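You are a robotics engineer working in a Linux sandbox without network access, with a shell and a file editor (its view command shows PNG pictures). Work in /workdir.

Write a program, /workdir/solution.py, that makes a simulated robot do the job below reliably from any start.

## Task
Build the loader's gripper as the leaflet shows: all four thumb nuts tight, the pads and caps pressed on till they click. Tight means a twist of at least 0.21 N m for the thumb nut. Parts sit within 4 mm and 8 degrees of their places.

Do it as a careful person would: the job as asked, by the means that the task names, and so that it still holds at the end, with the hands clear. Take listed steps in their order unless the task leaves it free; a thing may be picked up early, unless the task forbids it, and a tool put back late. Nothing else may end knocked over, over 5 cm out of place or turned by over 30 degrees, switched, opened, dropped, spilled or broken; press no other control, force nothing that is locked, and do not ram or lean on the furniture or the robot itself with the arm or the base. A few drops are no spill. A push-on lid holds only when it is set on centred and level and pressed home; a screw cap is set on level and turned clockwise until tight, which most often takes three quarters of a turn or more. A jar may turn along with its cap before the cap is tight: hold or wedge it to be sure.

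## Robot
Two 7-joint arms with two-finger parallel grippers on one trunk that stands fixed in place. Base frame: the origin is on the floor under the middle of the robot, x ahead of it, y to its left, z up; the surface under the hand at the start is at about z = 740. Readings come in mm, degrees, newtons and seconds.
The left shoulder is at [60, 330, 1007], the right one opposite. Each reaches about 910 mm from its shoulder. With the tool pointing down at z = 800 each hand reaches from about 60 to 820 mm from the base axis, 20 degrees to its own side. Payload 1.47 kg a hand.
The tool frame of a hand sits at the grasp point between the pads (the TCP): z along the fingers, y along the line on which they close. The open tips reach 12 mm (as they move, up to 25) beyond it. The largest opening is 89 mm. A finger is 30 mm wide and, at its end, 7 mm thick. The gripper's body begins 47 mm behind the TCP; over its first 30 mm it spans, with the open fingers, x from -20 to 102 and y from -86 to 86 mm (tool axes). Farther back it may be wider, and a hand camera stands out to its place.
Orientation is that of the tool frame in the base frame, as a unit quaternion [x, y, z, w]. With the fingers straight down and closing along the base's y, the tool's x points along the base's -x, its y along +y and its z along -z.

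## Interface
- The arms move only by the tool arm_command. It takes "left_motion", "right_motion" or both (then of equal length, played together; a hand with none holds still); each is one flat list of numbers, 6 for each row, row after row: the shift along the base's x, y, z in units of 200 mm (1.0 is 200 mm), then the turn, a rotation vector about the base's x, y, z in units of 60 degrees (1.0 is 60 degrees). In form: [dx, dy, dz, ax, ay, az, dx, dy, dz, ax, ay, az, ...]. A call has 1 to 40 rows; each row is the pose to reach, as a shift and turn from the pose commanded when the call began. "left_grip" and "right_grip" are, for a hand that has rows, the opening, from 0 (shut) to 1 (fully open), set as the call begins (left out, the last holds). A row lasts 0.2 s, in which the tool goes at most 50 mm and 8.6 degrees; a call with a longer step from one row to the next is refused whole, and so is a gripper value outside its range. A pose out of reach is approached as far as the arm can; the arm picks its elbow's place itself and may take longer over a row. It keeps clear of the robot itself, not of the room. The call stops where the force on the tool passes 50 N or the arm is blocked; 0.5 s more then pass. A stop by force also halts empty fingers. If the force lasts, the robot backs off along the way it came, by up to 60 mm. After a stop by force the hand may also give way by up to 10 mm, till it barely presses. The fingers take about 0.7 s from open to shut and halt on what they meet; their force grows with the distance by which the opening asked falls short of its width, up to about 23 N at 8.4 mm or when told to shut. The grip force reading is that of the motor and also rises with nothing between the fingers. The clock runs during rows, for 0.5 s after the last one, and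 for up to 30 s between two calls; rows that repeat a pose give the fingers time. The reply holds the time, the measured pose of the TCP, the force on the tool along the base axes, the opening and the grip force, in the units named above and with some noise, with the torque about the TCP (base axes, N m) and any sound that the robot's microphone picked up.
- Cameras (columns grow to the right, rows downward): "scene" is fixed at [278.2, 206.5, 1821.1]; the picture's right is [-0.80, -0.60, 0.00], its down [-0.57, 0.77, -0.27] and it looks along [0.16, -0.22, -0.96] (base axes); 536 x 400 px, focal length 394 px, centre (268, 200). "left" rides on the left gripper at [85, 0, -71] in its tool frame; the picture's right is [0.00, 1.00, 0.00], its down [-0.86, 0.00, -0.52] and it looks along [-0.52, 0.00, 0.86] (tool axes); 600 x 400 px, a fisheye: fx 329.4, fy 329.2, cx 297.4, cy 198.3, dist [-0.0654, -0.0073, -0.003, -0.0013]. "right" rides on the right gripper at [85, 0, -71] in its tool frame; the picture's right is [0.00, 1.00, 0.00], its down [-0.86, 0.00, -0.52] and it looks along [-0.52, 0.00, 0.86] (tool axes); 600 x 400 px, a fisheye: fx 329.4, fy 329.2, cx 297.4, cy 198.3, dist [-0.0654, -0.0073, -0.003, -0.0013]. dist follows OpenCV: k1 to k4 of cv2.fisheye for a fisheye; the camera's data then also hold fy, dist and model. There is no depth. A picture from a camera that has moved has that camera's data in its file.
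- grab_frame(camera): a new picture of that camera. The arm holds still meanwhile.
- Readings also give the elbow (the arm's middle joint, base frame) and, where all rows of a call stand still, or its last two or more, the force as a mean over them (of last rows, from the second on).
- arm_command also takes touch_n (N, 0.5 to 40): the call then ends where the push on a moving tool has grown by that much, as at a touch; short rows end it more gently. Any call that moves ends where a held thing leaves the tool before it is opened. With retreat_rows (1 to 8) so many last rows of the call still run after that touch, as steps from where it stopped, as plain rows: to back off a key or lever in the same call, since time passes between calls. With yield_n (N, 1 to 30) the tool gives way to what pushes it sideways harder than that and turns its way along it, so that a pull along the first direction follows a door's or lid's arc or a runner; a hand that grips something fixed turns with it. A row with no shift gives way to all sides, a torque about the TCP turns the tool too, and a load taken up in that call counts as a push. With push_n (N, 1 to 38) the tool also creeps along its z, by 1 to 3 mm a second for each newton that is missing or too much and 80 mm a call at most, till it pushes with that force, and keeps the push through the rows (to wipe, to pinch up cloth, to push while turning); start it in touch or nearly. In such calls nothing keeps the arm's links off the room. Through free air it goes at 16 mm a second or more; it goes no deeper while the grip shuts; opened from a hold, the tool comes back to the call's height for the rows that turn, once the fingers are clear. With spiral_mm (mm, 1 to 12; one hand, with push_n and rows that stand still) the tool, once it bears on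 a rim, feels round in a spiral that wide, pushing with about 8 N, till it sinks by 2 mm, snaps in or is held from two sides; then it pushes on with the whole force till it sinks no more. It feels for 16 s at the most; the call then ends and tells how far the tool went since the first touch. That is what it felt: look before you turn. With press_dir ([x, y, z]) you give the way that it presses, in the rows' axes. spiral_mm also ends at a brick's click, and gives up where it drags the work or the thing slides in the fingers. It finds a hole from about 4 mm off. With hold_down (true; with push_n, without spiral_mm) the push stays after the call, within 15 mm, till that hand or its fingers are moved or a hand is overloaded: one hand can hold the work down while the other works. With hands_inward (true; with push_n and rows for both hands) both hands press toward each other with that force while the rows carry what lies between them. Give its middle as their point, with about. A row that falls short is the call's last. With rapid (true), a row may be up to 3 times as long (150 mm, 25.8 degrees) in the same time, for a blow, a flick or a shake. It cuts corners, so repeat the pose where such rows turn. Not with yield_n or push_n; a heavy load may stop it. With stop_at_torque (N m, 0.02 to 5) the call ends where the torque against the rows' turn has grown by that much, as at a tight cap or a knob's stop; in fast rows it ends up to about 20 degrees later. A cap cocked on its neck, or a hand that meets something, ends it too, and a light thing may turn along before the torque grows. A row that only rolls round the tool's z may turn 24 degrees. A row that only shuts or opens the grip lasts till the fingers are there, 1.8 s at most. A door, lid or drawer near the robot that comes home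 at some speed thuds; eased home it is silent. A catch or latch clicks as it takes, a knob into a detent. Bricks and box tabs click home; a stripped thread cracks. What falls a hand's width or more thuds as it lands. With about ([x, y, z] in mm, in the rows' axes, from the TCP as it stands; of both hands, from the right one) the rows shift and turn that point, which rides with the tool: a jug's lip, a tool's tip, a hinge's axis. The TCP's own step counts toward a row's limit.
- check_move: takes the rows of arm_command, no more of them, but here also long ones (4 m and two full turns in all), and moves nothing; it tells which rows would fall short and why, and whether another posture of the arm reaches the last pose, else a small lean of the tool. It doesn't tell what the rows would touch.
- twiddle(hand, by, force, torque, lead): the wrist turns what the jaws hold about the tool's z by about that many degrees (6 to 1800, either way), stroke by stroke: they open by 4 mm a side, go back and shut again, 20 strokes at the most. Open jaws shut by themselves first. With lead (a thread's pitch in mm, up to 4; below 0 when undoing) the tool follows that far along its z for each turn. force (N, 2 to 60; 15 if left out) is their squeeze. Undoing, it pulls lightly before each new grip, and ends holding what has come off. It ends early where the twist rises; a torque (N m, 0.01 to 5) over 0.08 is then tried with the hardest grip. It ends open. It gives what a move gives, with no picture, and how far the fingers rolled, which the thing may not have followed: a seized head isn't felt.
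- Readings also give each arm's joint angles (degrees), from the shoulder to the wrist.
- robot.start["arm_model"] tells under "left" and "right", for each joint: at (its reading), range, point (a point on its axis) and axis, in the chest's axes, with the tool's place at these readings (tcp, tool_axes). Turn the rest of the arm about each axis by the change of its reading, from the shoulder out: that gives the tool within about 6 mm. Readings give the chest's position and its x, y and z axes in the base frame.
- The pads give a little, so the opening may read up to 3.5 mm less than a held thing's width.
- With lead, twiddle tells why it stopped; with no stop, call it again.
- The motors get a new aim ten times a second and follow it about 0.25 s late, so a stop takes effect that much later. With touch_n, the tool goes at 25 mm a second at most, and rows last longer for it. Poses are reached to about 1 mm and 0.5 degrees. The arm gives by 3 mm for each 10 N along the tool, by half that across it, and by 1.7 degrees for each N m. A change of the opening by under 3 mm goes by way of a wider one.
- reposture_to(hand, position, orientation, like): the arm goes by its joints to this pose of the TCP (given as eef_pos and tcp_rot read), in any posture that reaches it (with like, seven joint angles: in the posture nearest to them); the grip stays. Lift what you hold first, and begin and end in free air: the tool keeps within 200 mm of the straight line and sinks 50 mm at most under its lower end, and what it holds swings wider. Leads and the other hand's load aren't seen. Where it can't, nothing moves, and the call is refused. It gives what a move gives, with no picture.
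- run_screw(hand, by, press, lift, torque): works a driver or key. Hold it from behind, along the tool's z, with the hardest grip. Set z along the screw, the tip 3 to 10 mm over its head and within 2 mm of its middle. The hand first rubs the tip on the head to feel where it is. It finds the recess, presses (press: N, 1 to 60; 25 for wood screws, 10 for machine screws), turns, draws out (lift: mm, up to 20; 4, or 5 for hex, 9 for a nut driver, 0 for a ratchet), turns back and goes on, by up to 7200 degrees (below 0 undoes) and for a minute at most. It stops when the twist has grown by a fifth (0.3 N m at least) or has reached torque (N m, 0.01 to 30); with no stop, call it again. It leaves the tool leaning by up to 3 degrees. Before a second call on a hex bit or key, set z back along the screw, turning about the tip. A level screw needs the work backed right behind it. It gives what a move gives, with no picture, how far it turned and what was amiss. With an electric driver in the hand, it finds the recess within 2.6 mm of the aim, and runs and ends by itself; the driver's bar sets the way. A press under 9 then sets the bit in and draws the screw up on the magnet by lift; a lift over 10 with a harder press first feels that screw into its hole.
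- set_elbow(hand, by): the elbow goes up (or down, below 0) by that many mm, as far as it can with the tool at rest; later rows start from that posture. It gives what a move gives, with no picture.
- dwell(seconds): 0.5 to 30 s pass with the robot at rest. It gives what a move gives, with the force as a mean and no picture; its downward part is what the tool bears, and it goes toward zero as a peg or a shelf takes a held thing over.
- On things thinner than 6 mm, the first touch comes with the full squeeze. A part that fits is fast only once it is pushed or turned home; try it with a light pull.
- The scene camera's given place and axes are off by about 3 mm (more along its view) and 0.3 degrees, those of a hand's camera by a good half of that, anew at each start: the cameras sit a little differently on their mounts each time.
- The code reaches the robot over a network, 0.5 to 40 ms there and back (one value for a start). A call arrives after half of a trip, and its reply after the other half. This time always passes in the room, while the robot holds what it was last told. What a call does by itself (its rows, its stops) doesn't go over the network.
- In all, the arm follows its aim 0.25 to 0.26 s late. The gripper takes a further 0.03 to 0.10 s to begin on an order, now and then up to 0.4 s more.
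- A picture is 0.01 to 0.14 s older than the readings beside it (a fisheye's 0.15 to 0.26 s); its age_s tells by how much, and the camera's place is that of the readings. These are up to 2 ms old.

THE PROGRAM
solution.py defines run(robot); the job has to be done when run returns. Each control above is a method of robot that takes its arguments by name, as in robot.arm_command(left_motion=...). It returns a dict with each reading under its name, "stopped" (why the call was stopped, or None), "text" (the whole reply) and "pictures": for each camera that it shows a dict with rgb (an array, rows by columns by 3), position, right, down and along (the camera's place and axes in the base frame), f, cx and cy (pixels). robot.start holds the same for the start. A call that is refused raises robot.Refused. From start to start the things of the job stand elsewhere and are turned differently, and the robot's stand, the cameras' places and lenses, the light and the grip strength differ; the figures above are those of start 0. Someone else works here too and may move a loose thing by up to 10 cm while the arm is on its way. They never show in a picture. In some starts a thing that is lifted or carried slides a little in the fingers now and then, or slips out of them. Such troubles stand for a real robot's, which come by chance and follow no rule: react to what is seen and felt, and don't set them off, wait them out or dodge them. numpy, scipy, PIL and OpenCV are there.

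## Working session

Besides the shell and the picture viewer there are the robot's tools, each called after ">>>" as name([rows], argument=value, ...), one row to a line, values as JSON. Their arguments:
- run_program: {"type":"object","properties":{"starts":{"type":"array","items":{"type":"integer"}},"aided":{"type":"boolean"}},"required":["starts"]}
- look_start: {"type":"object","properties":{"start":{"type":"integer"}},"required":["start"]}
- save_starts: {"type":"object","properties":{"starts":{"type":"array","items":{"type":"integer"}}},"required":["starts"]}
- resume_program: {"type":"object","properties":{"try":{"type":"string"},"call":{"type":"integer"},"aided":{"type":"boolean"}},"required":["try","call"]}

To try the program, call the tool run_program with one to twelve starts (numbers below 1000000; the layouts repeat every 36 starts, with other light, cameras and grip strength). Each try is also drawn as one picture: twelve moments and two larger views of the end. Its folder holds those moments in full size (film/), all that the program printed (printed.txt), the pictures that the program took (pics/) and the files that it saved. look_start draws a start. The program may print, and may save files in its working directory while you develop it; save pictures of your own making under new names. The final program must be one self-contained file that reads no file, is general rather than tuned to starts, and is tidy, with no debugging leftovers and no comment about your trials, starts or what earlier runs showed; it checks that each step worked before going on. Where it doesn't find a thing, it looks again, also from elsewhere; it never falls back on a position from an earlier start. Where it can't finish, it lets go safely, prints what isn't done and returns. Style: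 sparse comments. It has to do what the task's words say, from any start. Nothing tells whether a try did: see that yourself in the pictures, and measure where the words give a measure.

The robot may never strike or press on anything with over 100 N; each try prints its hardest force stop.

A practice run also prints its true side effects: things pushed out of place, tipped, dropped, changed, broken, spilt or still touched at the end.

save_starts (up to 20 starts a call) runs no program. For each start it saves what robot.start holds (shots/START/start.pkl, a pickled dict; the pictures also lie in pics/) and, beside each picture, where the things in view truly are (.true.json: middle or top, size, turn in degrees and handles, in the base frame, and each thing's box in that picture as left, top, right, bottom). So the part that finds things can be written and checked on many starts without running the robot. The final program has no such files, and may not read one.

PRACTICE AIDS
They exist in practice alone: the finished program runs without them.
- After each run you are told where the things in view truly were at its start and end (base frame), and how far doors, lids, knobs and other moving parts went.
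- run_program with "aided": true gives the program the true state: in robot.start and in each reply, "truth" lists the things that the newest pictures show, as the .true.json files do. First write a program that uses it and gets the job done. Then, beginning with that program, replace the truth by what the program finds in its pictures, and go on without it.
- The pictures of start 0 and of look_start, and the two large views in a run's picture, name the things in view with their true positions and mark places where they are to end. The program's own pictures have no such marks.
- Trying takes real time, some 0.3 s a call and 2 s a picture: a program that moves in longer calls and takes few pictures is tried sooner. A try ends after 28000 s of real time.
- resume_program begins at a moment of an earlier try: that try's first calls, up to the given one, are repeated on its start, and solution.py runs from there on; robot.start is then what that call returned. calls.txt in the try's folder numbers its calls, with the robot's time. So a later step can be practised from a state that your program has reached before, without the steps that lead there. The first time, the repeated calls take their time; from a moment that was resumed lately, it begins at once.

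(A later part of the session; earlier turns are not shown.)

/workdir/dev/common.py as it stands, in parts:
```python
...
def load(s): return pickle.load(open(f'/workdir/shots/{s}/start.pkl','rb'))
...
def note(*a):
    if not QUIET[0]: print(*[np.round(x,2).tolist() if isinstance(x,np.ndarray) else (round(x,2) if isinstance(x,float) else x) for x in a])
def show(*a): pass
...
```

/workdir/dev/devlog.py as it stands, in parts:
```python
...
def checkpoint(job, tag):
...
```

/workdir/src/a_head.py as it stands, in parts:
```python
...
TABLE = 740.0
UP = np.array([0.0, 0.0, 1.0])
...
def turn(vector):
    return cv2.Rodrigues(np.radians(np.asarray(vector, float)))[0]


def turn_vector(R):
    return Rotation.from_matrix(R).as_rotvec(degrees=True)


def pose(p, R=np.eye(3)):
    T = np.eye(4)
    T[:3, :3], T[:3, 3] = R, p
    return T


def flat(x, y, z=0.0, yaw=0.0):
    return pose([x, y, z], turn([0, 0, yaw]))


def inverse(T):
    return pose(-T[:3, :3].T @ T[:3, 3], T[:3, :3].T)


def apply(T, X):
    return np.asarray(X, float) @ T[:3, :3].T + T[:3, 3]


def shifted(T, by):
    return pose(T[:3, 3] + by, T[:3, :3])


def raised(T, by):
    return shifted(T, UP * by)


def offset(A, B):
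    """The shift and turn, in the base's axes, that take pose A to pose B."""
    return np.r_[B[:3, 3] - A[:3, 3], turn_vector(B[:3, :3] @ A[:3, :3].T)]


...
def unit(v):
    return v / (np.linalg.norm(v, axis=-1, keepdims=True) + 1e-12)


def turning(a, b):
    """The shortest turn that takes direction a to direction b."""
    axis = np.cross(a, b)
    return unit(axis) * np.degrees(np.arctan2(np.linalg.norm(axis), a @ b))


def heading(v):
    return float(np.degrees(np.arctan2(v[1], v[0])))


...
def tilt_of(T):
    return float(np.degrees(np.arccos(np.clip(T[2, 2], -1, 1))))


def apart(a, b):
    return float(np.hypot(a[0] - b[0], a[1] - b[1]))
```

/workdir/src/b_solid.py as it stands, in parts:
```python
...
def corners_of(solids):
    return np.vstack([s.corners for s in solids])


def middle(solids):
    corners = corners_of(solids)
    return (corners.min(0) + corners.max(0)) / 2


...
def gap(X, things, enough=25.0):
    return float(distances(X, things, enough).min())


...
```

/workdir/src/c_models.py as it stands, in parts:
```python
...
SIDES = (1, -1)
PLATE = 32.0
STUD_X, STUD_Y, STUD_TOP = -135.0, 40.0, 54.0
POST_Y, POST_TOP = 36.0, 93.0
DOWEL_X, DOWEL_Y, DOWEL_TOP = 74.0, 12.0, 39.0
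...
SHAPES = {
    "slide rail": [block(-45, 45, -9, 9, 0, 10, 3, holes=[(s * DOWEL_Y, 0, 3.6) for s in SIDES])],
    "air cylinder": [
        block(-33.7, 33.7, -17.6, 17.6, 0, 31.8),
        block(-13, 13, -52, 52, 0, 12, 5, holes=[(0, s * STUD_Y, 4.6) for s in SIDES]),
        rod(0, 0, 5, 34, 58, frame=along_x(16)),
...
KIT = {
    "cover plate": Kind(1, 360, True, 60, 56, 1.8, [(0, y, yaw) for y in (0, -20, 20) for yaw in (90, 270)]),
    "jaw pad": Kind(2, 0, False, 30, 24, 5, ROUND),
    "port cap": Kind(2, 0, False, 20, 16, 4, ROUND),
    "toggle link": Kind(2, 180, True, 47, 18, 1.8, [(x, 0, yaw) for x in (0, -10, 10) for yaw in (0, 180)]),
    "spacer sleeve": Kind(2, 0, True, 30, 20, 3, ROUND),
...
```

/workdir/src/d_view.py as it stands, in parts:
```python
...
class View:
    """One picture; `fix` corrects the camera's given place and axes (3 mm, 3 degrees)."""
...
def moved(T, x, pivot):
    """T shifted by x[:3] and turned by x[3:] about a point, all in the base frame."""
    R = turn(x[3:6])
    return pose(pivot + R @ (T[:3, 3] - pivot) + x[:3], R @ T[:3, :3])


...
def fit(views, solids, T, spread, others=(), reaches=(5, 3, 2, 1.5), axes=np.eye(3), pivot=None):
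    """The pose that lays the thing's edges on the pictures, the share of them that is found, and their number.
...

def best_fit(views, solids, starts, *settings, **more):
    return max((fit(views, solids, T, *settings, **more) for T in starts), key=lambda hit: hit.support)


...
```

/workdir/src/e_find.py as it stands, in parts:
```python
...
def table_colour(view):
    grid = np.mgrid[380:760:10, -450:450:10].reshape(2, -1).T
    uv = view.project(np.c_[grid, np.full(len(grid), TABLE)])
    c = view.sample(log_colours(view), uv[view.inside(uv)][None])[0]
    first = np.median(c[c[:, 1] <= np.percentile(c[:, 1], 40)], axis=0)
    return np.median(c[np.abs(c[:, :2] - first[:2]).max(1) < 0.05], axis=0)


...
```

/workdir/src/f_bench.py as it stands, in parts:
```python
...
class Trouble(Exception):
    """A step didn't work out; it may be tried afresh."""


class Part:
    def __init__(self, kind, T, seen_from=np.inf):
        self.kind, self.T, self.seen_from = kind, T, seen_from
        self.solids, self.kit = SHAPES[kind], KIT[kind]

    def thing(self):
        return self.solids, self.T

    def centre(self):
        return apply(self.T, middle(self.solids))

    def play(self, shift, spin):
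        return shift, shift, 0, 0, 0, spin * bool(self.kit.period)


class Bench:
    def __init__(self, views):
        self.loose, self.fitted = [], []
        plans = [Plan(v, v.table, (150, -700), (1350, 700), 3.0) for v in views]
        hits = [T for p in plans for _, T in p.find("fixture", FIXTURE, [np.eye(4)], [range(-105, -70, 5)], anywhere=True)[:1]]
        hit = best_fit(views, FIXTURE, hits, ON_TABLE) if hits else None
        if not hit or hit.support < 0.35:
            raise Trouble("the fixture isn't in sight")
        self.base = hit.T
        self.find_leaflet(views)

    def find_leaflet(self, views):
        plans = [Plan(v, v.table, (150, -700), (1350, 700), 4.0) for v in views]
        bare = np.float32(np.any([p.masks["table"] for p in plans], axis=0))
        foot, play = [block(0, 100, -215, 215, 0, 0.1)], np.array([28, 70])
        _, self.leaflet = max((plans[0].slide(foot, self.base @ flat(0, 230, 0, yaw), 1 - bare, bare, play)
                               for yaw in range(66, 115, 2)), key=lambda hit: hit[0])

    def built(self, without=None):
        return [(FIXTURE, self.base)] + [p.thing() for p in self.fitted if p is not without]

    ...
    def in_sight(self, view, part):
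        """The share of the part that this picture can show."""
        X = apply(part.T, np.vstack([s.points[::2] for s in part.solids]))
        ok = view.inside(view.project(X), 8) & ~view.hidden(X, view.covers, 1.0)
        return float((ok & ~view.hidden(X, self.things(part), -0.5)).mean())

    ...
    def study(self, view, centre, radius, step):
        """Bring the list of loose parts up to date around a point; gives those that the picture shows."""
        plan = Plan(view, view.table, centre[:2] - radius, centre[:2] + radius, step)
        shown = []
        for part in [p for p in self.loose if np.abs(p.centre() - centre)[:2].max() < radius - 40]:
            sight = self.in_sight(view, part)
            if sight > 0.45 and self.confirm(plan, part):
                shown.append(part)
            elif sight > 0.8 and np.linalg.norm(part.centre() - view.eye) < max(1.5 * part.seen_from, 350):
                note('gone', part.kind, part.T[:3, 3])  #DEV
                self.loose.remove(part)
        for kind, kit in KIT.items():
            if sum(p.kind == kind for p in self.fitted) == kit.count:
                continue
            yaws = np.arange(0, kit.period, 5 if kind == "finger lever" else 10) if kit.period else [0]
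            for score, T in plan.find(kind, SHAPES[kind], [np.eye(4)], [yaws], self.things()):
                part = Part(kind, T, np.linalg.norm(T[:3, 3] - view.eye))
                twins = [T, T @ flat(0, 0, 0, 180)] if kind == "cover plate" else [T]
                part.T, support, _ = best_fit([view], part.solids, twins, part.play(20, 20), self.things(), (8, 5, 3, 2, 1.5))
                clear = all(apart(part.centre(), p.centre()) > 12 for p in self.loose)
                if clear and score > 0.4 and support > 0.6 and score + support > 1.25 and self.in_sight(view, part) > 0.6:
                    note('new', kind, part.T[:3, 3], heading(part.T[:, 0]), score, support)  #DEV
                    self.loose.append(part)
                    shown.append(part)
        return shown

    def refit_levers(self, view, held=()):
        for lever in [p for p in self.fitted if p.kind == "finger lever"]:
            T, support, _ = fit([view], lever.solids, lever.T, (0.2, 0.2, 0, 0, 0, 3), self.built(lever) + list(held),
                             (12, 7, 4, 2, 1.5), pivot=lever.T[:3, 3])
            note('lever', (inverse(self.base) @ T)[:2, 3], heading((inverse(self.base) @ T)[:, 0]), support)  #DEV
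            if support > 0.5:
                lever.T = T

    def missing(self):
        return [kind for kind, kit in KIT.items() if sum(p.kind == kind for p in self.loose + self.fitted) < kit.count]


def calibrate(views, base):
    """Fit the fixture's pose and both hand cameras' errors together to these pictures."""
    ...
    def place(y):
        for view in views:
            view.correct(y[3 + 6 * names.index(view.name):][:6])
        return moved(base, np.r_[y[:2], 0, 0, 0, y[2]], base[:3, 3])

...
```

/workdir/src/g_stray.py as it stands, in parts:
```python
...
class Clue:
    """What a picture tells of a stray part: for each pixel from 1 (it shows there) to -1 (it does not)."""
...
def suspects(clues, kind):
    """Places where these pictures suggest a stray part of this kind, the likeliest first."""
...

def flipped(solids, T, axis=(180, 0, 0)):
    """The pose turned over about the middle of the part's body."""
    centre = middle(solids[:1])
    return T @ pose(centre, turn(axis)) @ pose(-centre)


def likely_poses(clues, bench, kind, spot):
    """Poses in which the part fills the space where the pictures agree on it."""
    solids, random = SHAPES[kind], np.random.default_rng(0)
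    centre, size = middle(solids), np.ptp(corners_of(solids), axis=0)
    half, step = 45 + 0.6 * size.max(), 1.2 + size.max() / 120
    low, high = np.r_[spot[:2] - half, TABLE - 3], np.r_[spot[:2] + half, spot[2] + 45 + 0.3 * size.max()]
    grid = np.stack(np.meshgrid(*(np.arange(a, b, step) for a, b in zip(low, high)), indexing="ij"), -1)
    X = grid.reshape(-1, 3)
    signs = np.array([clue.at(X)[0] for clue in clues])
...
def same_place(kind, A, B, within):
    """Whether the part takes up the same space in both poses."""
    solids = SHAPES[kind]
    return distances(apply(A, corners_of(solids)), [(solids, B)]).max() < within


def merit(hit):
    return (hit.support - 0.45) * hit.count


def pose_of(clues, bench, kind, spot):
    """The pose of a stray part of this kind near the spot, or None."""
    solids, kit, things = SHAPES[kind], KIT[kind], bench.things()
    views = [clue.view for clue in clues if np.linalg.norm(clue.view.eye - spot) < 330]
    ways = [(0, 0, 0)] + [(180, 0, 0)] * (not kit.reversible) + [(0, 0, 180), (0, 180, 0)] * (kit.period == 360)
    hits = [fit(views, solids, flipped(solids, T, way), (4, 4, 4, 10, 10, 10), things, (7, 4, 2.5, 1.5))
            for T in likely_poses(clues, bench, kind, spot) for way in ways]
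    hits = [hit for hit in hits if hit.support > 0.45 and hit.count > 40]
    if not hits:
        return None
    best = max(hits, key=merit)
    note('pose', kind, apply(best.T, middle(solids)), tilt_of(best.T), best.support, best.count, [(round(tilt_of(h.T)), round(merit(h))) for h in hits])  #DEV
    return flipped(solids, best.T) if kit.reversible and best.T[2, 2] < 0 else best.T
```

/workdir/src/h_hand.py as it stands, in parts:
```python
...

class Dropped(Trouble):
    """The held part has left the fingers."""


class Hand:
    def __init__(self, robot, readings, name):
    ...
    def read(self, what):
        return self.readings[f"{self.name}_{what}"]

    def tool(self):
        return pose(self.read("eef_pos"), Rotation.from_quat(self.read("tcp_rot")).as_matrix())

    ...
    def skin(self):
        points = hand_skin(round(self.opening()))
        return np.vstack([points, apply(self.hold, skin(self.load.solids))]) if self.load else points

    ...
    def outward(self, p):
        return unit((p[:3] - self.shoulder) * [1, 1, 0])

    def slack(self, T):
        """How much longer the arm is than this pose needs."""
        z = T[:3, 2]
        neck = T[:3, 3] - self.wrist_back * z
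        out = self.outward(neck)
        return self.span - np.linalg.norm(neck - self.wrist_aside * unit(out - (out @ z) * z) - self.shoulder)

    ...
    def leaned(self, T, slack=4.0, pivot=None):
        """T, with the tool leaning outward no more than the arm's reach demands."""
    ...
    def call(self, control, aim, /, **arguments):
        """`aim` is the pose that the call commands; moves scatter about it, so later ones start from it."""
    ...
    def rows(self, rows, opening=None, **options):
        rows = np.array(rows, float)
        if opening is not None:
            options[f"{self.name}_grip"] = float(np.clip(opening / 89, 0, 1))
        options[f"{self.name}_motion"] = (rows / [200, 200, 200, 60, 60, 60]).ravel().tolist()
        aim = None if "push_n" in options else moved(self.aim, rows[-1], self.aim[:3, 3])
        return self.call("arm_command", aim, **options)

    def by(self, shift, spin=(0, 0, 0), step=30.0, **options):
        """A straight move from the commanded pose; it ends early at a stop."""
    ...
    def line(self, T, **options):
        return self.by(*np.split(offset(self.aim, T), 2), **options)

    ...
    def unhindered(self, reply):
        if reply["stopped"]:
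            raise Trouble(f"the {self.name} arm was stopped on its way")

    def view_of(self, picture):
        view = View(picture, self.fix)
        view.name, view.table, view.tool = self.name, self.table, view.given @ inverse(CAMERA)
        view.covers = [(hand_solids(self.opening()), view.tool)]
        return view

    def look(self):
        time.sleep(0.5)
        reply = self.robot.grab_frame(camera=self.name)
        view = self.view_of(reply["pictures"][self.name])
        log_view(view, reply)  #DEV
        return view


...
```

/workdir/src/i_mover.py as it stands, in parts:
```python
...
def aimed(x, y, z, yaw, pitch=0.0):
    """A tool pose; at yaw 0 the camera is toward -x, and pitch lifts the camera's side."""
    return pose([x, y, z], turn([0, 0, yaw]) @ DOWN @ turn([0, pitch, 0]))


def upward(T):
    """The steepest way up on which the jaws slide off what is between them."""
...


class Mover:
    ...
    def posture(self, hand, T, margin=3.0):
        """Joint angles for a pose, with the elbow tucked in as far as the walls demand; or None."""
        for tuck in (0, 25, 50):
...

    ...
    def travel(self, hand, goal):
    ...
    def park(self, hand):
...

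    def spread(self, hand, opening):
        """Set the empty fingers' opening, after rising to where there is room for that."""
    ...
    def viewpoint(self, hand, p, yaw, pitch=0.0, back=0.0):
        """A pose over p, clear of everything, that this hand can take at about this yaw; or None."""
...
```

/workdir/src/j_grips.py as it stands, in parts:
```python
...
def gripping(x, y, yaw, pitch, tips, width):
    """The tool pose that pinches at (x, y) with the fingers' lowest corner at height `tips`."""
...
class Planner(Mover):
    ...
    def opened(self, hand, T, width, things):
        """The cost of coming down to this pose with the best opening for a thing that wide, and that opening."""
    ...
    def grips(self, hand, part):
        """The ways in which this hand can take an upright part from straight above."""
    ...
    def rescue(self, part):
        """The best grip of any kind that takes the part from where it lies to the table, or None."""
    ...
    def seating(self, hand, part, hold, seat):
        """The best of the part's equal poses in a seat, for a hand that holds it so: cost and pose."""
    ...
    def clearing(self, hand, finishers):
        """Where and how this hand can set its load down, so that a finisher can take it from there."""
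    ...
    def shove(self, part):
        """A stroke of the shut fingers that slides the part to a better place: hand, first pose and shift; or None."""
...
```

```bash
cd /workdir && python3 - <<'E'
p='src/f_bench.py'; s=open(p).read()
a=s.index('class Part:'); b=s.index('class Bench:')
s=s[:a]+'''class Part:
    """`seen_from`: the distance of the picture that gave its pose; `doubt`: how far it may stick out of its hold."""

    def __init__(self, kind, T, seen_from=np.inf):
        self.kind, self.T, self.seen_from, self.doubt = kind, T, seen_from, 0.0
        self.solids, self.kit = SHAPES[kind], KIT[kind]

    def thing(self):
        return self.solids, self.T

    def centre(self):
        return apply(self.T, middle(self.solids))

    def play(self, shift, spin, rise=0.0):
        return shift, shift, rise, 0, 0, spin * bool(self.kit.period or 20 < tilt_of(self.T) < 160)


def flipped(solids, T, way=(180, 0, 0)):
    """The pose turned over about the middle of the part's body."""
    centre = middle(solids if solids[0].round_as else solids[:1])
    return T @ pose(centre, turn(way)) @ pose(-centre)


'''+s[b:]
s=s.replace("self.loose, self.fitted = [], []\n","self.loose, self.fitted, self.pictures, self.last_seen = [], [], [], None\n")
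s=s.replace('''                note('gone', part.kind, part.T[:3, 3])  #DEV
                self.loose.remove(part)''','''                note('gone', part.kind, part.T[:3, 3])  #DEV
                self.lose(part)''')
a=s.index('    def refit_levers('); b=s.index('    def missing(')
s=s[:a]+'''    def lose(self, part):
        self.loose, self.fitted = ([p for p in parts if p is not part] for parts in (self.loose, self.fitted))
        self.last_seen = part.centre()

    def turned_over(self, view, part):
        """Whether a round part that was taken to be upright stands on its head."""
        if part.kit.period or part.kit.reversible or tilt_of(part.T) > 1:
            return False
        hits = [fit([view], part.solids, T, part.play(2, 0), self.things(part)) for T in (part.T, flipped(part.solids, part.T))]
        note('over', part.kind, [round(merit(h)) for h in hits])  #DEV
        return merit(hits[1]) > merit(hits[0]) + 3

    def seated(self, views, part):
        """Whether the pictures show a part at its pose, which is brought up to date."""
        hit = max((fit(views, part.solids, raised(part.T, h), part.play(0.7, 2, 1), self.things(part)) for h in (0, 3, 6)), key=merit)
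        shift = hit.T[:3, 3] - part.T[:3, 3]
        note('seated', part.kind, shift, (inverse(self.base) @ hit.T)[:2, 3], heading((inverse(self.base) @ hit.T)[:, 0]), hit.support, hit.count)  #DEV
        if hit.support < 0.4 or abs(shift[2]) > 1.6 or np.hypot(*shift[:2]) > 2.5:
            return False
        part.T = raised(hit.T, -shift[2])
        return True

    def levers(self):
        return [p for p in self.fitted if p.kind == "finger lever"]

    def refit_levers(self, views):
        for lever in self.levers():
            for angles in (range(-4, 5, 2), range(-50, 51, 2)):
                hit = max((fit(views, lever.solids, lever.T @ flat(0, 0, 0, angle), (0.3, 0.3, 0, 0, 0, 2), self.things(lever),
                               (4, 2, 1.5), pivot=lever.T[:3, 3]) for angle in angles), key=merit)
                note('lever', (inverse(self.base) @ hit.T)[:2, 3], heading((inverse(self.base) @ hit.T)[:, 0]), hit.support)  #DEV
                if hit.support > 0.45:
                    lever.T = hit.T
                    break

'''+s[b:]
open(p,'w').write(s)

p='src/g_stray.py'; s=open(p).read()
a=s.index('def flipped('); b=s.index('def likely_poses(')
s=s[:a]+s[b:]
a=s.index('def merit('); b=s.index('def pose_of(')
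s=s[:a]+s[b:]
open(p,'w').write(s)
p='src/d_view.py'; s=open(p).read()
s=s.replace('''def best_fit(''','''def merit(hit):
    """Edges found count for a pose and edges missed against it."""
    return (hit.support - 0.45) * hit.count


def best_fit(''')
open(p,'w').write(s)
E
cat > src/k_lookout.py <<'E'


# ---------------------------------------------------------------- looking about

LOOKOUTS = [(s * X, Y, yaw) for X, Y, yaw in ((330, 0, 90), (150, -150, 150), (350, 120, 30), (380, -120, 0), (120, 60, 200))
            for s in SIDES]


class Lookout(Planner):
    def survey(self):
        pictures = self.robot.start["pictures"]
        views = [hand.view_of(pictures[hand.name]) for hand in self.hands]
        scene = View(pictures["scene"], np.zeros(6))
        scene.table = table_colour(scene)
        self.bench = bench = Bench(views + [scene])
        note('base', bench.base[:3, 3], heading(bench.base[:, 0]))  #DEV
        for hand in sorted(self.hands, key=lambda h: h.side * h.aim[1, 3]):
            bench.pictures = self.round_fixture(hand)
            views += bench.pictures
        bench.base, fixes = calibrate(views, bench.base)
        note('base', bench.base[:3, 3], heading(bench.base[:, 0]))  #DEV
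        for hand in self.hands:
            hand.fix = fixes[hand.name]
        bench.find_leaflet(views + [scene])
        for i, view in enumerate(views):
            bench.study(view, bench.base[:3, 3], 600 if i < 2 else 320, 2.0)
        for kind in bench.missing():
            self.hunt(kind)

    def busy(self):
        return min(self.hands, key=lambda hand: hand.parked)

    def hand_for(self, p):
        return max(self.hands, key=lambda hand: min(hand.slack(aimed(*p, 0)), 60) + hand.side * p[1] / 5 - 15 * hand.parked)

    def pictures_from(self, hand, poses):
        self.spread(hand, 89)
        poses = sorted((T for T in poses if T is not None), key=lambda T: self.posture(hand, hand.leaned(T))[6])
        views = []
        for T in poses[::-1] if hand.angles()[6] > 0 else poses:
            self.travel(hand, T)
            views.append(hand.look())
        return views

    def round_fixture(self, hand):
        self.spread(hand, 89)
        p = apply(self.bench.base, [-5, 0, 165])
        return self.pictures_from(hand, [self.viewpoint(hand, p, yaw, 10, 55) for yaw in (45, 135, 225, 315)])

    def tour(self, hand):
        """Four pictures of the fixture, by which the levers and the parts around it are brought up to date."""
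        views = self.round_fixture(hand)
        self.bench.refit_levers(views)
        for view in views:
            self.bench.study(view, self.bench.base[:3, 3], 320, 2.0)
        return views

    def around(self, p, height, yaws, pitch=0.0):
        hand = self.hand_for(p)
        self.spread(hand, 89)
        p = np.r_[p[:2], height]
        views = self.pictures_from(hand, [self.viewpoint(hand, p, yaw(hand), pitch) for yaw in yaws])
        for view in views:
            self.bench.study(view, p, 2 * (height - TABLE), 1.5 if height < 920 else 2.0)
        return views

    def hunt(self, kind):
        """Look for a missing part, first where it was last seen, then farther and farther from there."""
        bench = self.bench
        near = bench.base[:3, 3] if bench.last_seen is None else bench.last_seen
        places = [(apart(near, p), p, 980, [lambda hand, yaw=yaw: -hand.side * yaw], 12)
                  for X, Y, yaw in LOOKOUTS for p in [apply(bench.base, [X, Y, 0])]]
        places.append((0, near, 910, [lambda hand, yaw=yaw: yaw + heading(hand.outward(near)) for yaw in (110, 250)], 0))
        places.append((gap(np.r_[near[:2], TABLE][None], bench.built(), 500) - 60,))
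        views, tried, toured = [], [], False
        for _, *place in sorted(places, key=lambda place: place[0]):
            if kind not in bench.missing():
                return
            note('hunt', kind, place[:1])  #DEV
            views += self.around(*place) if place else self.tour(next(h for h in self.hands if h.name == bench.pictures[0].name))
            toured |= not place
            clues = [Clue(view, bench, kind) for view in views] if kind in bench.missing() else []
            for spot in suspects(clues, kind)[:3]:
                fresh = all(apart(spot, p) > 25 for p in tried)
                if kind in bench.missing() and fresh and (toured or gap(spot[None], bench.built(), 100) >= 100):
                    tried.append(spot)
                    self.locate(kind, spot, clues)

    def locate(self, kind, spot, clues):
        """Take close pictures of a suspect place, and list the part if it lies there."""
        bench, solids = self.bench, SHAPES[kind]
        note('suspect', spot)  #DEV
        height = spot[2] + 85 + 0.25 * np.ptp(corners_of(solids), axis=0).max()
        views = self.around(spot, height, [lambda hand, yaw=yaw: yaw + heading(hand.outward(spot)) for yaw in (60, 180, 300)])
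        T = pose_of(clues + [Clue(view, bench, kind) for view in views], bench, kind, spot) if kind in bench.missing() else None
        if T is None:
            return
        if tilt_of(T) < 4:
            T = moved(T, np.r_[0, 0, 0, turning(T[:3, 2], UP)], apply(T, middle(solids)))
            T = raised(T, (TABLE - T[2, 3]) * (abs(TABLE - T[2, 3]) < 2.5))
        bench.loose.append(Part(kind, T, 150))
        for view in views: show(view, [(solids, T)], 'stray')  #DEV
E
cat > src/l_job.py <<'E'


# ---------------------------------------------------------------- handling one part

PITCH, TWIST = 1.25, 0.3
# tops: heights of the pins that it goes over; proud: how far above its seat it stops before it is screwed or pressed on
Step = namedtuple("Step", "kind seat tops proud", defaults=[0.0])


class Handler(Lookout):
    def choose(self, parts, seat):
        """One of these parts, a grip, and None if that takes it to its seat, else the holds that would."""
        finishers, options = self.finishers(parts[0], seat), []
        for part, hand in product(parts, self.hands):
            for grip in self.grips(hand, part):
                cost = min((c for c, h, hold in finishers if h is hand and np.allclose(hold, grip.hold, atol=0.1)), default=np.inf)
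                options.append((grip.cost + min(cost, 30) + 0.5 * hand.parked, part, grip, None if cost < 30 else finishers))
        if min((option[0] for option in options), default=np.inf) > 40:
            options += [(grip.cost + 30, part, grip, finishers) for part in parts for grip in [self.rescue(part)] if grip]
        return min(options, key=lambda option: option[0], default=(0, parts[0], None, None))[1:]

    def close_on(self, hand, T, opening, width, slack):
        """Bring the fingers down beside a thing and shut them."""
        hand.unhindered(hand.line(hand.leaned(shifted(T, 42 * upward(T)), 1)))
        self.failed.append(T)
        if hand.line(hand.leaned(T, 1), step=5, touch_n=4)["stopped"]:
            hand.by(45 * upward(T))
            raise Trouble("the fingers met something on their way down")
        hand.grip(0)
        if not max(width - 4 - slack, 3) < hand.opening() < width + 0.5 + slack:
            hand.grip(opening)
            hand.by(45 * upward(T))
            raise Trouble("the fingers missed")
        self.failed.pop()

    def pick(self, part, grip):
        hand, bench = grip.hand, self.bench
        G = inverse(part.T) @ grip.tool
        plain = np.allclose(G @ grip.hold, np.eye(4), atol=0.1) and tilt_of(part.T) < 1
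        self.spread(hand, grip.opening)
        self.travel(hand, shifted(grip.tool, 58 * upward(grip.tool)))
        before = part.T  #DEV
        view = hand.look()
        shown = bench.study(view, part.centre(), 190, 1.2)
        show(view, [part.thing()] + bench.things(part), 'pre')  #DEV
        note('pre', part.kind, part.T[:3, 3], part.T[:3, 3] - before[:3, 3], heading(part.T[:, 0]))  #DEV
        if part not in shown and (part.seen_from > 200 or bench.in_sight(view, part) > 0.7):
            bench.lose(part)
            raise Trouble(f"the {part.kind} isn't where it was")
        if bench.turned_over(view, part):
            part.T = flipped(part.solids, part.T)
            raise Trouble(f"the {part.kind} stands on its head")
        T = part.T @ G
        if self.cost(hand, T, grip.opening, bench.things(part), 1.0) == np.inf:
            raise Trouble(f"the {part.kind} needs another grip")
        self.close_on(hand, T, grip.opening, grip.width, 1 if plain else 10)
        hand.load, hand.hold, hand.width, part.doubt = part, grip.hold, hand.opening(), 0 if plain else 12
        bench.lose(part)
        if plain:
            view = hand.look()
            part.T, support, _ = fit([view], part.solids, part.T, part.play(1.5, 2), bench.things())
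            hand.hold = inverse(view.tool) @ part.T
            show(view, [part.thing()], 'grip')  #DEV
            note('hold', hand.hold[:3, 3], grip.hold[:3, 3], turn_vector(hand.hold[:3, :3] @ G[:3, :3]), support)  #DEV

    def foot(self, hand):
        return (hand.tool() @ hand.hold)[2, 3]

    def holding_at(self, hand, S):
        """The tool pose that has the load at S, or leaning about its foot if the arm's reach demands it."""
        return hand.leaned(S @ inverse(hand.hold), 2, S[:3, 3])

    def sink(self, hand, S, marks, by, touch):
        """Lower the load toward S, and `by` beyond, till it bears; slowly near the marked heights."""
        z, way = (hand.aim @ hand.hold)[2, 3], []
        while z > S[2, 3] - by + 0.01:
            z -= min(z - S[2, 3] + by, np.clip(min(abs(z - mark) for mark in marks) - 2.5, 1, 3))
            way.append(self.holding_at(hand, raised(S, z - S[2, 3])))
        for done in range(0, len(way), 40):
            if hand.rows([offset(hand.aim, T) for T in way[done:done + 40]], touch_n=touch)["stopped"]:
                return

    def check_slide(self, hand):
        """See whether the load has slid down between the fingers, and allow for it."""
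        part, view = hand.load, hand.look()
        T = view.tool @ hand.hold
        hit = max((fit([view], part.solids, raised(T, -h), (0.15, 0.15, 1.5, 0, 0, 0), self.bench.built()) for h in (0, 2.5, 5, 7.5)), key=merit)
        note('slide', hit.T[:3, 3] - T[:3, 3], hit.support)  #DEV
        show(view, [(part.solids, hit.T)] + self.bench.built(), 'hand')  #DEV
        if hit.support > 0.45 and T[2, 3] - hit.T[2, 3] > 0.8:
            hand.hold = inverse(view.tool) @ raised(T, hit.T[2, 3] - T[2, 3])

    def insert(self, hand, step, S):
        """Slide the held part down its pins."""
        tops, z = [TABLE + top for top in step.tops], S[2, 3] + step.proud
        hand.snapped, last = False, np.inf
        for _ in range(7):
            self.sink(hand, S, tops + [z], 6 - step.proud, 8)
            note('SEAT', step.kind, self.foot(hand) - S[2, 3])  #DEV
            if self.foot(hand) > z + 1.2 and last == np.inf:
                self.check_slide(hand)
            now = self.foot(hand)
            if now < z + 1.2:
                hand.load.T = S
                return
            if now > last - 1:
                if step.kind == "jaw pad":
                    break
                hand.rows(np.zeros((3, 6)), push_n=12, spiral_mm=3)
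                S = shifted(S, ((hand.tool() @ hand.hold)[:3, 3] - S[:3, 3]) * [1, 1, 0] * (self.foot(hand) < now - 1))
            last = now
        raise Trouble(f"the {step.kind} doesn't go onto its pins")

    def let_go(self, hand, spare=4):
        part, hand.load = hand.load, None
        if hand.opening() < hand.width + spare:
            hand.grip(hand.width + 2 * spare)
        hand.line(hand.leaned(shifted(hand.aim, 40 * upward(hand.aim))), step=15)
        return part

    def set_down(self, hand, finishers=()):
        part, S = hand.load, self.clearing(hand, finishers)
        note('clearing', S[:3, 3], tilt_of(S), 'tool', 180 - tilt_of(S @ inverse(hand.hold)))  #DEV
        self.travel(hand, raised(S, 15 + part.doubt) @ inverse(hand.hold))
        self.sink(hand, S, [S[2, 3]], 5 + part.doubt, 2.5)
        note('SET', self.foot(hand) - S[2, 3])  #DEV
        self.let_go(hand, 6)
        part.T, part.seen_from = flat(*S[:2, 3], TABLE, heading(S[:, 0])), np.inf
        self.bench.last_seen = apply(S, middle(part.solids))
        if not part.doubt:
            self.bench.loose.append(part)

    def push_clear(self, part):
        """Slide a part that can't be gripped to a better place."""
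        stroke = self.shove(part)
        if stroke is None:
            raise Trouble(f"the {part.kind} can't be reached where it lies")
        hand, T, shift = stroke
        self.spread(hand, 0)
        self.travel(hand, raised(T, 50))
        if part not in self.bench.study(hand.look(), part.centre(), 190, 1.2) and part not in self.bench.loose:
            return
        self.failed.append(T)
        if not hand.line(T, step=5, touch_n=4)["stopped"]:
            hand.by(shift, step=5, touch_n=10)
            hand.by(-4 * unit(shift))
        self.bench.lose(part)
        self.bench.last_seen = part.centre() + (hand.aim[:3, 3] - T[:3, 3]) * [1, 1, 0]
        hand.line(hand.leaned(raised(hand.aim, 50)))

    def tighten(self, hand, step):
        part, hand.load = hand.load, None
        for _ in range(4):
            reply = hand.call("twiddle", None, hand=hand.name, by=1000, lead=PITCH, torque=TWIST)
            if reply["stopped"]:
                break
        hand.load = part
        if "twist" not in (reply["stopped"] or ""):
            self.let_go(hand)
            raise Trouble("the thumb nut didn't come tight")

    def press(self, hand, step):
        S = hand.load.T
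        for force in (12, 18, 25, 32):
            if not hand.snapped:
                hand.by(-UP * (self.foot(hand) - S[2, 3] + 0.3 * force - 1), step=0.7, touch_n=force)
                note('PRESS', self.foot(hand) - S[2, 3], hand.snapped)  #DEV
        hand.line(self.holding_at(hand, S), step=1)
        if not hand.snapped:
            if not hand.by(7 * UP, step=1, touch_n=4)["stopped"]:
                raise Trouble(f"the {step.kind} didn't click")
            hand.line(self.holding_at(hand, S), step=1)


# ---------------------------------------------------------------- the job

LEVER_YAW = 4.95


class Job(Handler):
    def steps(self):
        def at(x, y, z, yaw=0.0):
            return lambda: self.bench.base @ flat(x, y, z, yaw)

        def on(kind, side, x, y, z):
            post = apply(self.bench.base, [0, side * POST_Y, 0])
            return lambda: min((p.T for p in self.bench.fitted if p.kind == kind), key=lambda T: apart(T[:3, 3], post)) @ flat(x, y, z)

        def link(side):
            a, b = on("air cylinder", side, 67, side * 13, 22)()[:3, 3], on("finger lever", side, -32, 0, 12)()[:3, 3]
            note('pins', apart(a, b))  #DEV
            return flat(*(a + b) / 2, heading(b - a))

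        return [
            Step("slide rail", at(DOWEL_X, 0, PLATE, 90), [DOWEL_TOP]),
            Step("air cylinder", at(STUD_X, 0, PLATE), [STUD_TOP]),
            *(Step("thumb nut", at(STUD_X, s * STUD_Y, 44), [STUD_TOP], 7.8) for s in SIDES),
            *(Step("flanged bush", at(0, s * POST_Y, PLATE), [POST_TOP]) for s in SIDES),
            *(Step("finger lever", at(0, s * POST_Y, 42, -s * LEVER_YAW), [POST_TOP, 54]) for s in SIDES),
            *(Step("toggle link", lambda s=s: link(s), [71.4, 69.5]) for s in SIDES),
            *(Step("spacer sleeve", at(0, s * POST_Y, 54), [POST_TOP]) for s in SIDES),
            Step("cover plate", at(-14, 0, 72), [POST_TOP]),
            *(Step("thumb nut", at(0, s * POST_Y, 82), [POST_TOP], 8.8) for s in SIDES),
            *(Step("port cap", on("air cylinder", s, s * 22, 0, 32), [73.2], 5) for s in SIDES),
            *(Step("jaw pad", on("finger lever", s, 150, 0, 12), [65.5], 5) for s in SIDES),
        ]

    def askew(self, lever):
        T = inverse(self.bench.base) @ lever.T
        return -np.sign(T[1, 3]) * LEVER_YAW - heading(T[:, 0])

    def straighten(self, limit):
        """Swing the levers back to their places, if they are more than `limit` degrees off."""
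        for lever in 2 * self.bench.levers():
            angle = self.askew(lever)
            if abs(angle) < limit:
                continue
            note('straighten', angle)  #DEV
            things, options = self.bench.built(lever), []
            things = [(solids, T) for solids, T in things if solids is not SHAPES["jaw pad"]] + [p.thing() for p in self.bench.loose]
            for hand, x, yaw in product(self.hands, (110, 95, 60, 40), (0, 180)):
                T = lever.T @ gripping(x, 0, yaw, 0, 3, 22)
                cost, opening = self.opened(hand, T, 23, things)
                cost += self.cost(hand, moved(T, [0, 0, 0, 0, 0, angle], lever.T[:3, 3]), 30, things) + 2 * hand.parked - x / 20
                options.append((cost, hand, T, opening))
            cost, hand, T, opening = min(options, key=lambda option: option[0])
            if cost == np.inf:
                continue
            self.spread(hand, opening)
            self.travel(hand, raised(T, 50))
            self.close_on(hand, T, opening, 22, 3)
            turns = np.linspace(0, angle, int(abs(angle)) + 3)[1:][:40]
            hand.rows([offset(hand.aim, moved(T, [0, 0, 0, 0, 0, a], lever.T[:3, 3])) for a in turns], touch_n=8)
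            hand.grip(30)
            hand.by(45 * UP, step=15)
            lever.T = lever.T @ flat(0, 0, 0, angle)
            self.tour(hand)

    def attempt(self, step, trusting):
        """One go at a step; False if the part isn't seen in its seat after it."""
        bench, seat = self.bench, step.seat()
        parts = [p for p in bench.loose if p.kind == step.kind]
        if not parts:
            raise Trouble(f"no {step.kind} is to be found")
        on_pin = [p for p in parts if any(same_place(p.kind, p.T, raised(seat, h), 2) for h in np.linspace(0, step.proud, 4))]
        if on_pin and not step.proud:
            part, hand, trusting = on_pin[0], self.busy(), True
            bench.lose(part)
        else:
            for part in on_pin:
                part.T = raised(seat, part.T[2, 3] - seat[2, 3])
            in_the_way = [p for p in parts if gap(apply(p.T, skin(p.solids)), bench.built(), 3) < 3]
            part, grip, finishers = self.choose(on_pin or in_the_way or parts, seat)
            if grip is None:
                self.push_clear(part)
                return False
            hand = grip.hand
            note('choose', part.kind, part.T[:3, 3], hand.name, finishers is None, grip.cost, grip.opening, 'tilt', 180 - tilt_of(grip.tool))  #DEV
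            self.pick(part, grip)
            if finishers is not None:
                self.set_down(hand, finishers)
                return False
            if not on_pin:
                seat = self.seating(hand, part, hand.hold, seat)[1]
                self.travel(hand, self.holding_at(hand, raised(seat, TABLE + step.tops[0] + 14 - seat[2, 3])))
            self.insert(hand, step, seat)
            if step.proud:
                (self.tighten if step.kind == "thumb nut" else self.press)(hand, step)
            self.let_go(hand)
        bench.fitted.append(part)
        views = self.tour(hand)
        show(views[1], [part.thing()] + bench.built(part), 'done')  #DEV
        if not bench.seated(views, part) and not trusting:
            bench.lose(part)
            raise Unseen(f"the {part.kind} isn't seen in its seat")
        bench.pictures = views
        return True

    def mount(self, step):
        self.failed, trouble, trusting = [], None, False
        for _ in range(14):
            try:
                for hand in self.hands:
                    if hand.load:
                        self.set_down(hand)
                self.hunt(step.kind)
                if step.kind in ("toggle link", "jaw pad"):
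                    if trouble:
                        self.tour(self.busy())
                    self.straighten(1.5)
                if self.attempt(step, trusting):
                    return
            except Trouble as error:
                trouble, trusting = error, trusting or isinstance(error, Unseen)
                note('TROUBLE', trouble)  #DEV
                if isinstance(error, Dropped):
                    hand = self.busy()
                    self.bench.last_seen = hand.aim[:3, 3]
                    hand.line(hand.leaned(raised(hand.aim, 50)))
        raise Trouble(f"the {step.kind} can't be fitted: {trouble}")

    def withdraw(self):
        for hand in sorted(self.hands, key=lambda h: h.parked):
            try:
                if hand.load:
                    self.set_down(hand)
                if not hand.parked:
                    self.park(hand)
            except Trouble as trouble:
                print(f"The {hand.name} hand stays where it is: {trouble}.")

    def build(self):
        steps = self.steps()
        try:
            for step in steps[len(self.bench.fitted):]:
                checkpoint(self, step.kind)  #DEV
                self.mount(step)
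            checkpoint(self, 'end')  #DEV
            self.straighten(0.9)
        except Trouble as trouble:
            print(f"Stopped: {trouble}.")
        left = [step.kind for step in steps[len(self.bench.fitted):]]
        if left:
            print("Not fitted:", ", ".join(left))
        elif any(abs(self.askew(lever)) > 1.5 for lever in self.bench.levers()):
            print("All parts are fitted, but a finger lever stands askew.")
        else:
            print("The gripper is built.")
        self.withdraw()


def run(robot):
    job = Job(robot)
    try:
        job.survey()
    except Trouble as trouble:
        print(f"Nothing is fitted: {trouble}.")
    else:
        job.build()
E
rm src/k_job.py; python3 - <<'E'
p='/workdir/src/f_bench.py'; s=open(p).read()
s=s.replace('''    """A step didn't work out; it may be tried afresh."""
''','''    """A step didn't work out; it may be tried afresh."""


class Dropped(Trouble):
    """The held part has left the fingers."""


class Unseen(Trouble):
    """A part felt right, but the pictures don't show it in its seat."""
''')
open(p,'w').write(s)
p='/workdir/src/h_hand.py'; s=open(p).read()
s=s.replace('''

class Dropped(Trouble):
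    """The held part has left the fingers."""
''','')
open(p,'w').write(s)
E
head -12 src/h_hand.py; cat /tmp/o1.txt /tmp/o2.txt | grep -c . ; cat /tmp/o1.txt /tmp/o2.txt | grep 'BAD\|NONE\|rank=[^0]' | cut -c1-180
```

```text
# ---------------------------------------------------------------- arms

LIMB = 44.0


class Hand:
    def __init__(self, robot, readings, name):
        self.robot, self.readings, self.name = robot, readings, name
        self.side = 1 if name == "left" else -1
        model, chest = robot.start["arm_model"][name], np.array(robot.start["chest position"])
79
10.1 nut   n=1 rank=0 true z26 t0 | NONE [('likely', 'thumb nut', 0.5232442021369934, 5)] 19s
10.5 nut   n=1 rank=None | NONE [('likely', 'thumb nut', 0.6383571624755859, 5)] 13s
10.7 lever n=1 rank=0 true z19 t3 | z5 t152 err 15.0 sc 0.66 sup 0.45/1005 BAD [(152, 1)] 35s
10.9 nut   n=1 rank=None | z50 t180 err -1.0 sc 0.66 sup 0.77/977 25s
11.3 lever n=1 rank=0 true z43 t17 | z33 t134 err 13.2 sc 0.58 sup 0.47/1722 BAD [(134, 27)] 32s
12.3 nut   n=1 rank=None | z15 t177 err -1.0 sc 0.60 sup 0.82/149 20s
12.10 cap   n=0 rank=None true z8 t90 | z8 t92 err 0.8 sc 0.70 sup 0.78/311 10s
2.1 nut   n=1 rank=None | z12 t74 err -1.0 sc 0.65 sup 0.70/192 15s
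2.3 link  n=1 rank=0 true z38 t0 | NONE [('likely', 'toggle link', 0.692345380783081, 4)] 22s
2.5 sleev n=1 rank=0 true z42 t90 | z44 t77 err 2.4 sc 0.84 sup 0.48/590 BAD [(77, 15)] 18s
3.5 pad   n=0 rank=None true z12 t90 | z12 t90 err 0.3 sc 0.72 sup 0.80/244 10s
3.6 nut   n=1 rank=None | z21 t73 err -1.0 sc 0.54 sup 0.66/571 16s
5.4 nut   n=1 rank=None | NONE [('likely', 'thumb nut', 0.6363441348075867, 5)] 15s
7.5 nut   n=1 rank=None | NONE [('likely', 'thumb nut', 0.6397414803504944, 5)] 17s
7.8 cap   n=1 rank=0 true z67 t0 | z64 t178 err 2.7 sc 0.57 sup 0.50/399 BAD [(178, 19)] 13s
9.2 nut   n=1 rank=None | z27 t180 err -1.0 sc 0.63 sup 0.72/755 14s
```

```bash
cd /workdir/dev; cat > sheetdt.py <<'E'
import cv2,numpy as np,sys
ims=[cv2.imread(f'/tmp/dt/{n}.png') for n in sys.argv[1:]]
ims=[cv2.resize((255*(i/255.)**.7).astype(np.uint8),None,fx=.8,fy=.8,interpolation=cv2.INTER_AREA) for i in ims]
w=max(i.shape[1] for i in ims)
cv2.imwrite('/workdir/v/a.png',np.vstack([np.pad(i,((0,0),(0,w-i.shape[1]),(0,0))) for i in ims]))
E
python3 sheetdt.py 10_1 10_7 2_3 7_8 5_4; sleep 100; cat /tmp/o1.txt /tmp/o2.txt | awk '{for(i=1;i<=NF;i++) if($i=="sup") print substr($(i+1),1,4)}' | sort | tr '\n' ' '; tail -n 14 /tmp/o1.txt | grep 'BAD\|NONE\|rank=[^0]' | cut -c1-180
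```

```text
0.45 0.47 0.48 0.50 0.61 0.65 0.65 0.66 0.66 0.66 0.67 0.69 0.69 0.69 0.70 0.70 0.70 0.71 0.71 0.72 0.72 0.72 0.72 0.73 0.73 0.73 0.75 0.75 0.75 0.75 0.76 0.76 0.77 0.77 0.77 0.77 0.78 0.78 0.78 0.78 0.79 0.79 0.79 0.79 0.80 0.80 0.80 0.81 0.81 0.81 0.81 0.81 0.81 0.82 0.82 0.82 0.82 0.82 0.82 0.83 0.83 0.83 0.84 0.85 0.86 0.87 0.87 0.87 0.88 0.88 0.88 0.90 0.90 0.91 0.91 0.92 0.93 0.93 0.94 0.95 0.96 12.10 cap   n=0 rank=None true z8 t90 | z8 t92 err 0.8 sc 0.70 sup 0.78/311 10s
13.6 nut   n=1 rank=None | NONE [('likely', 'thumb nut', 0.5748584866523743, 5)] 18s
```

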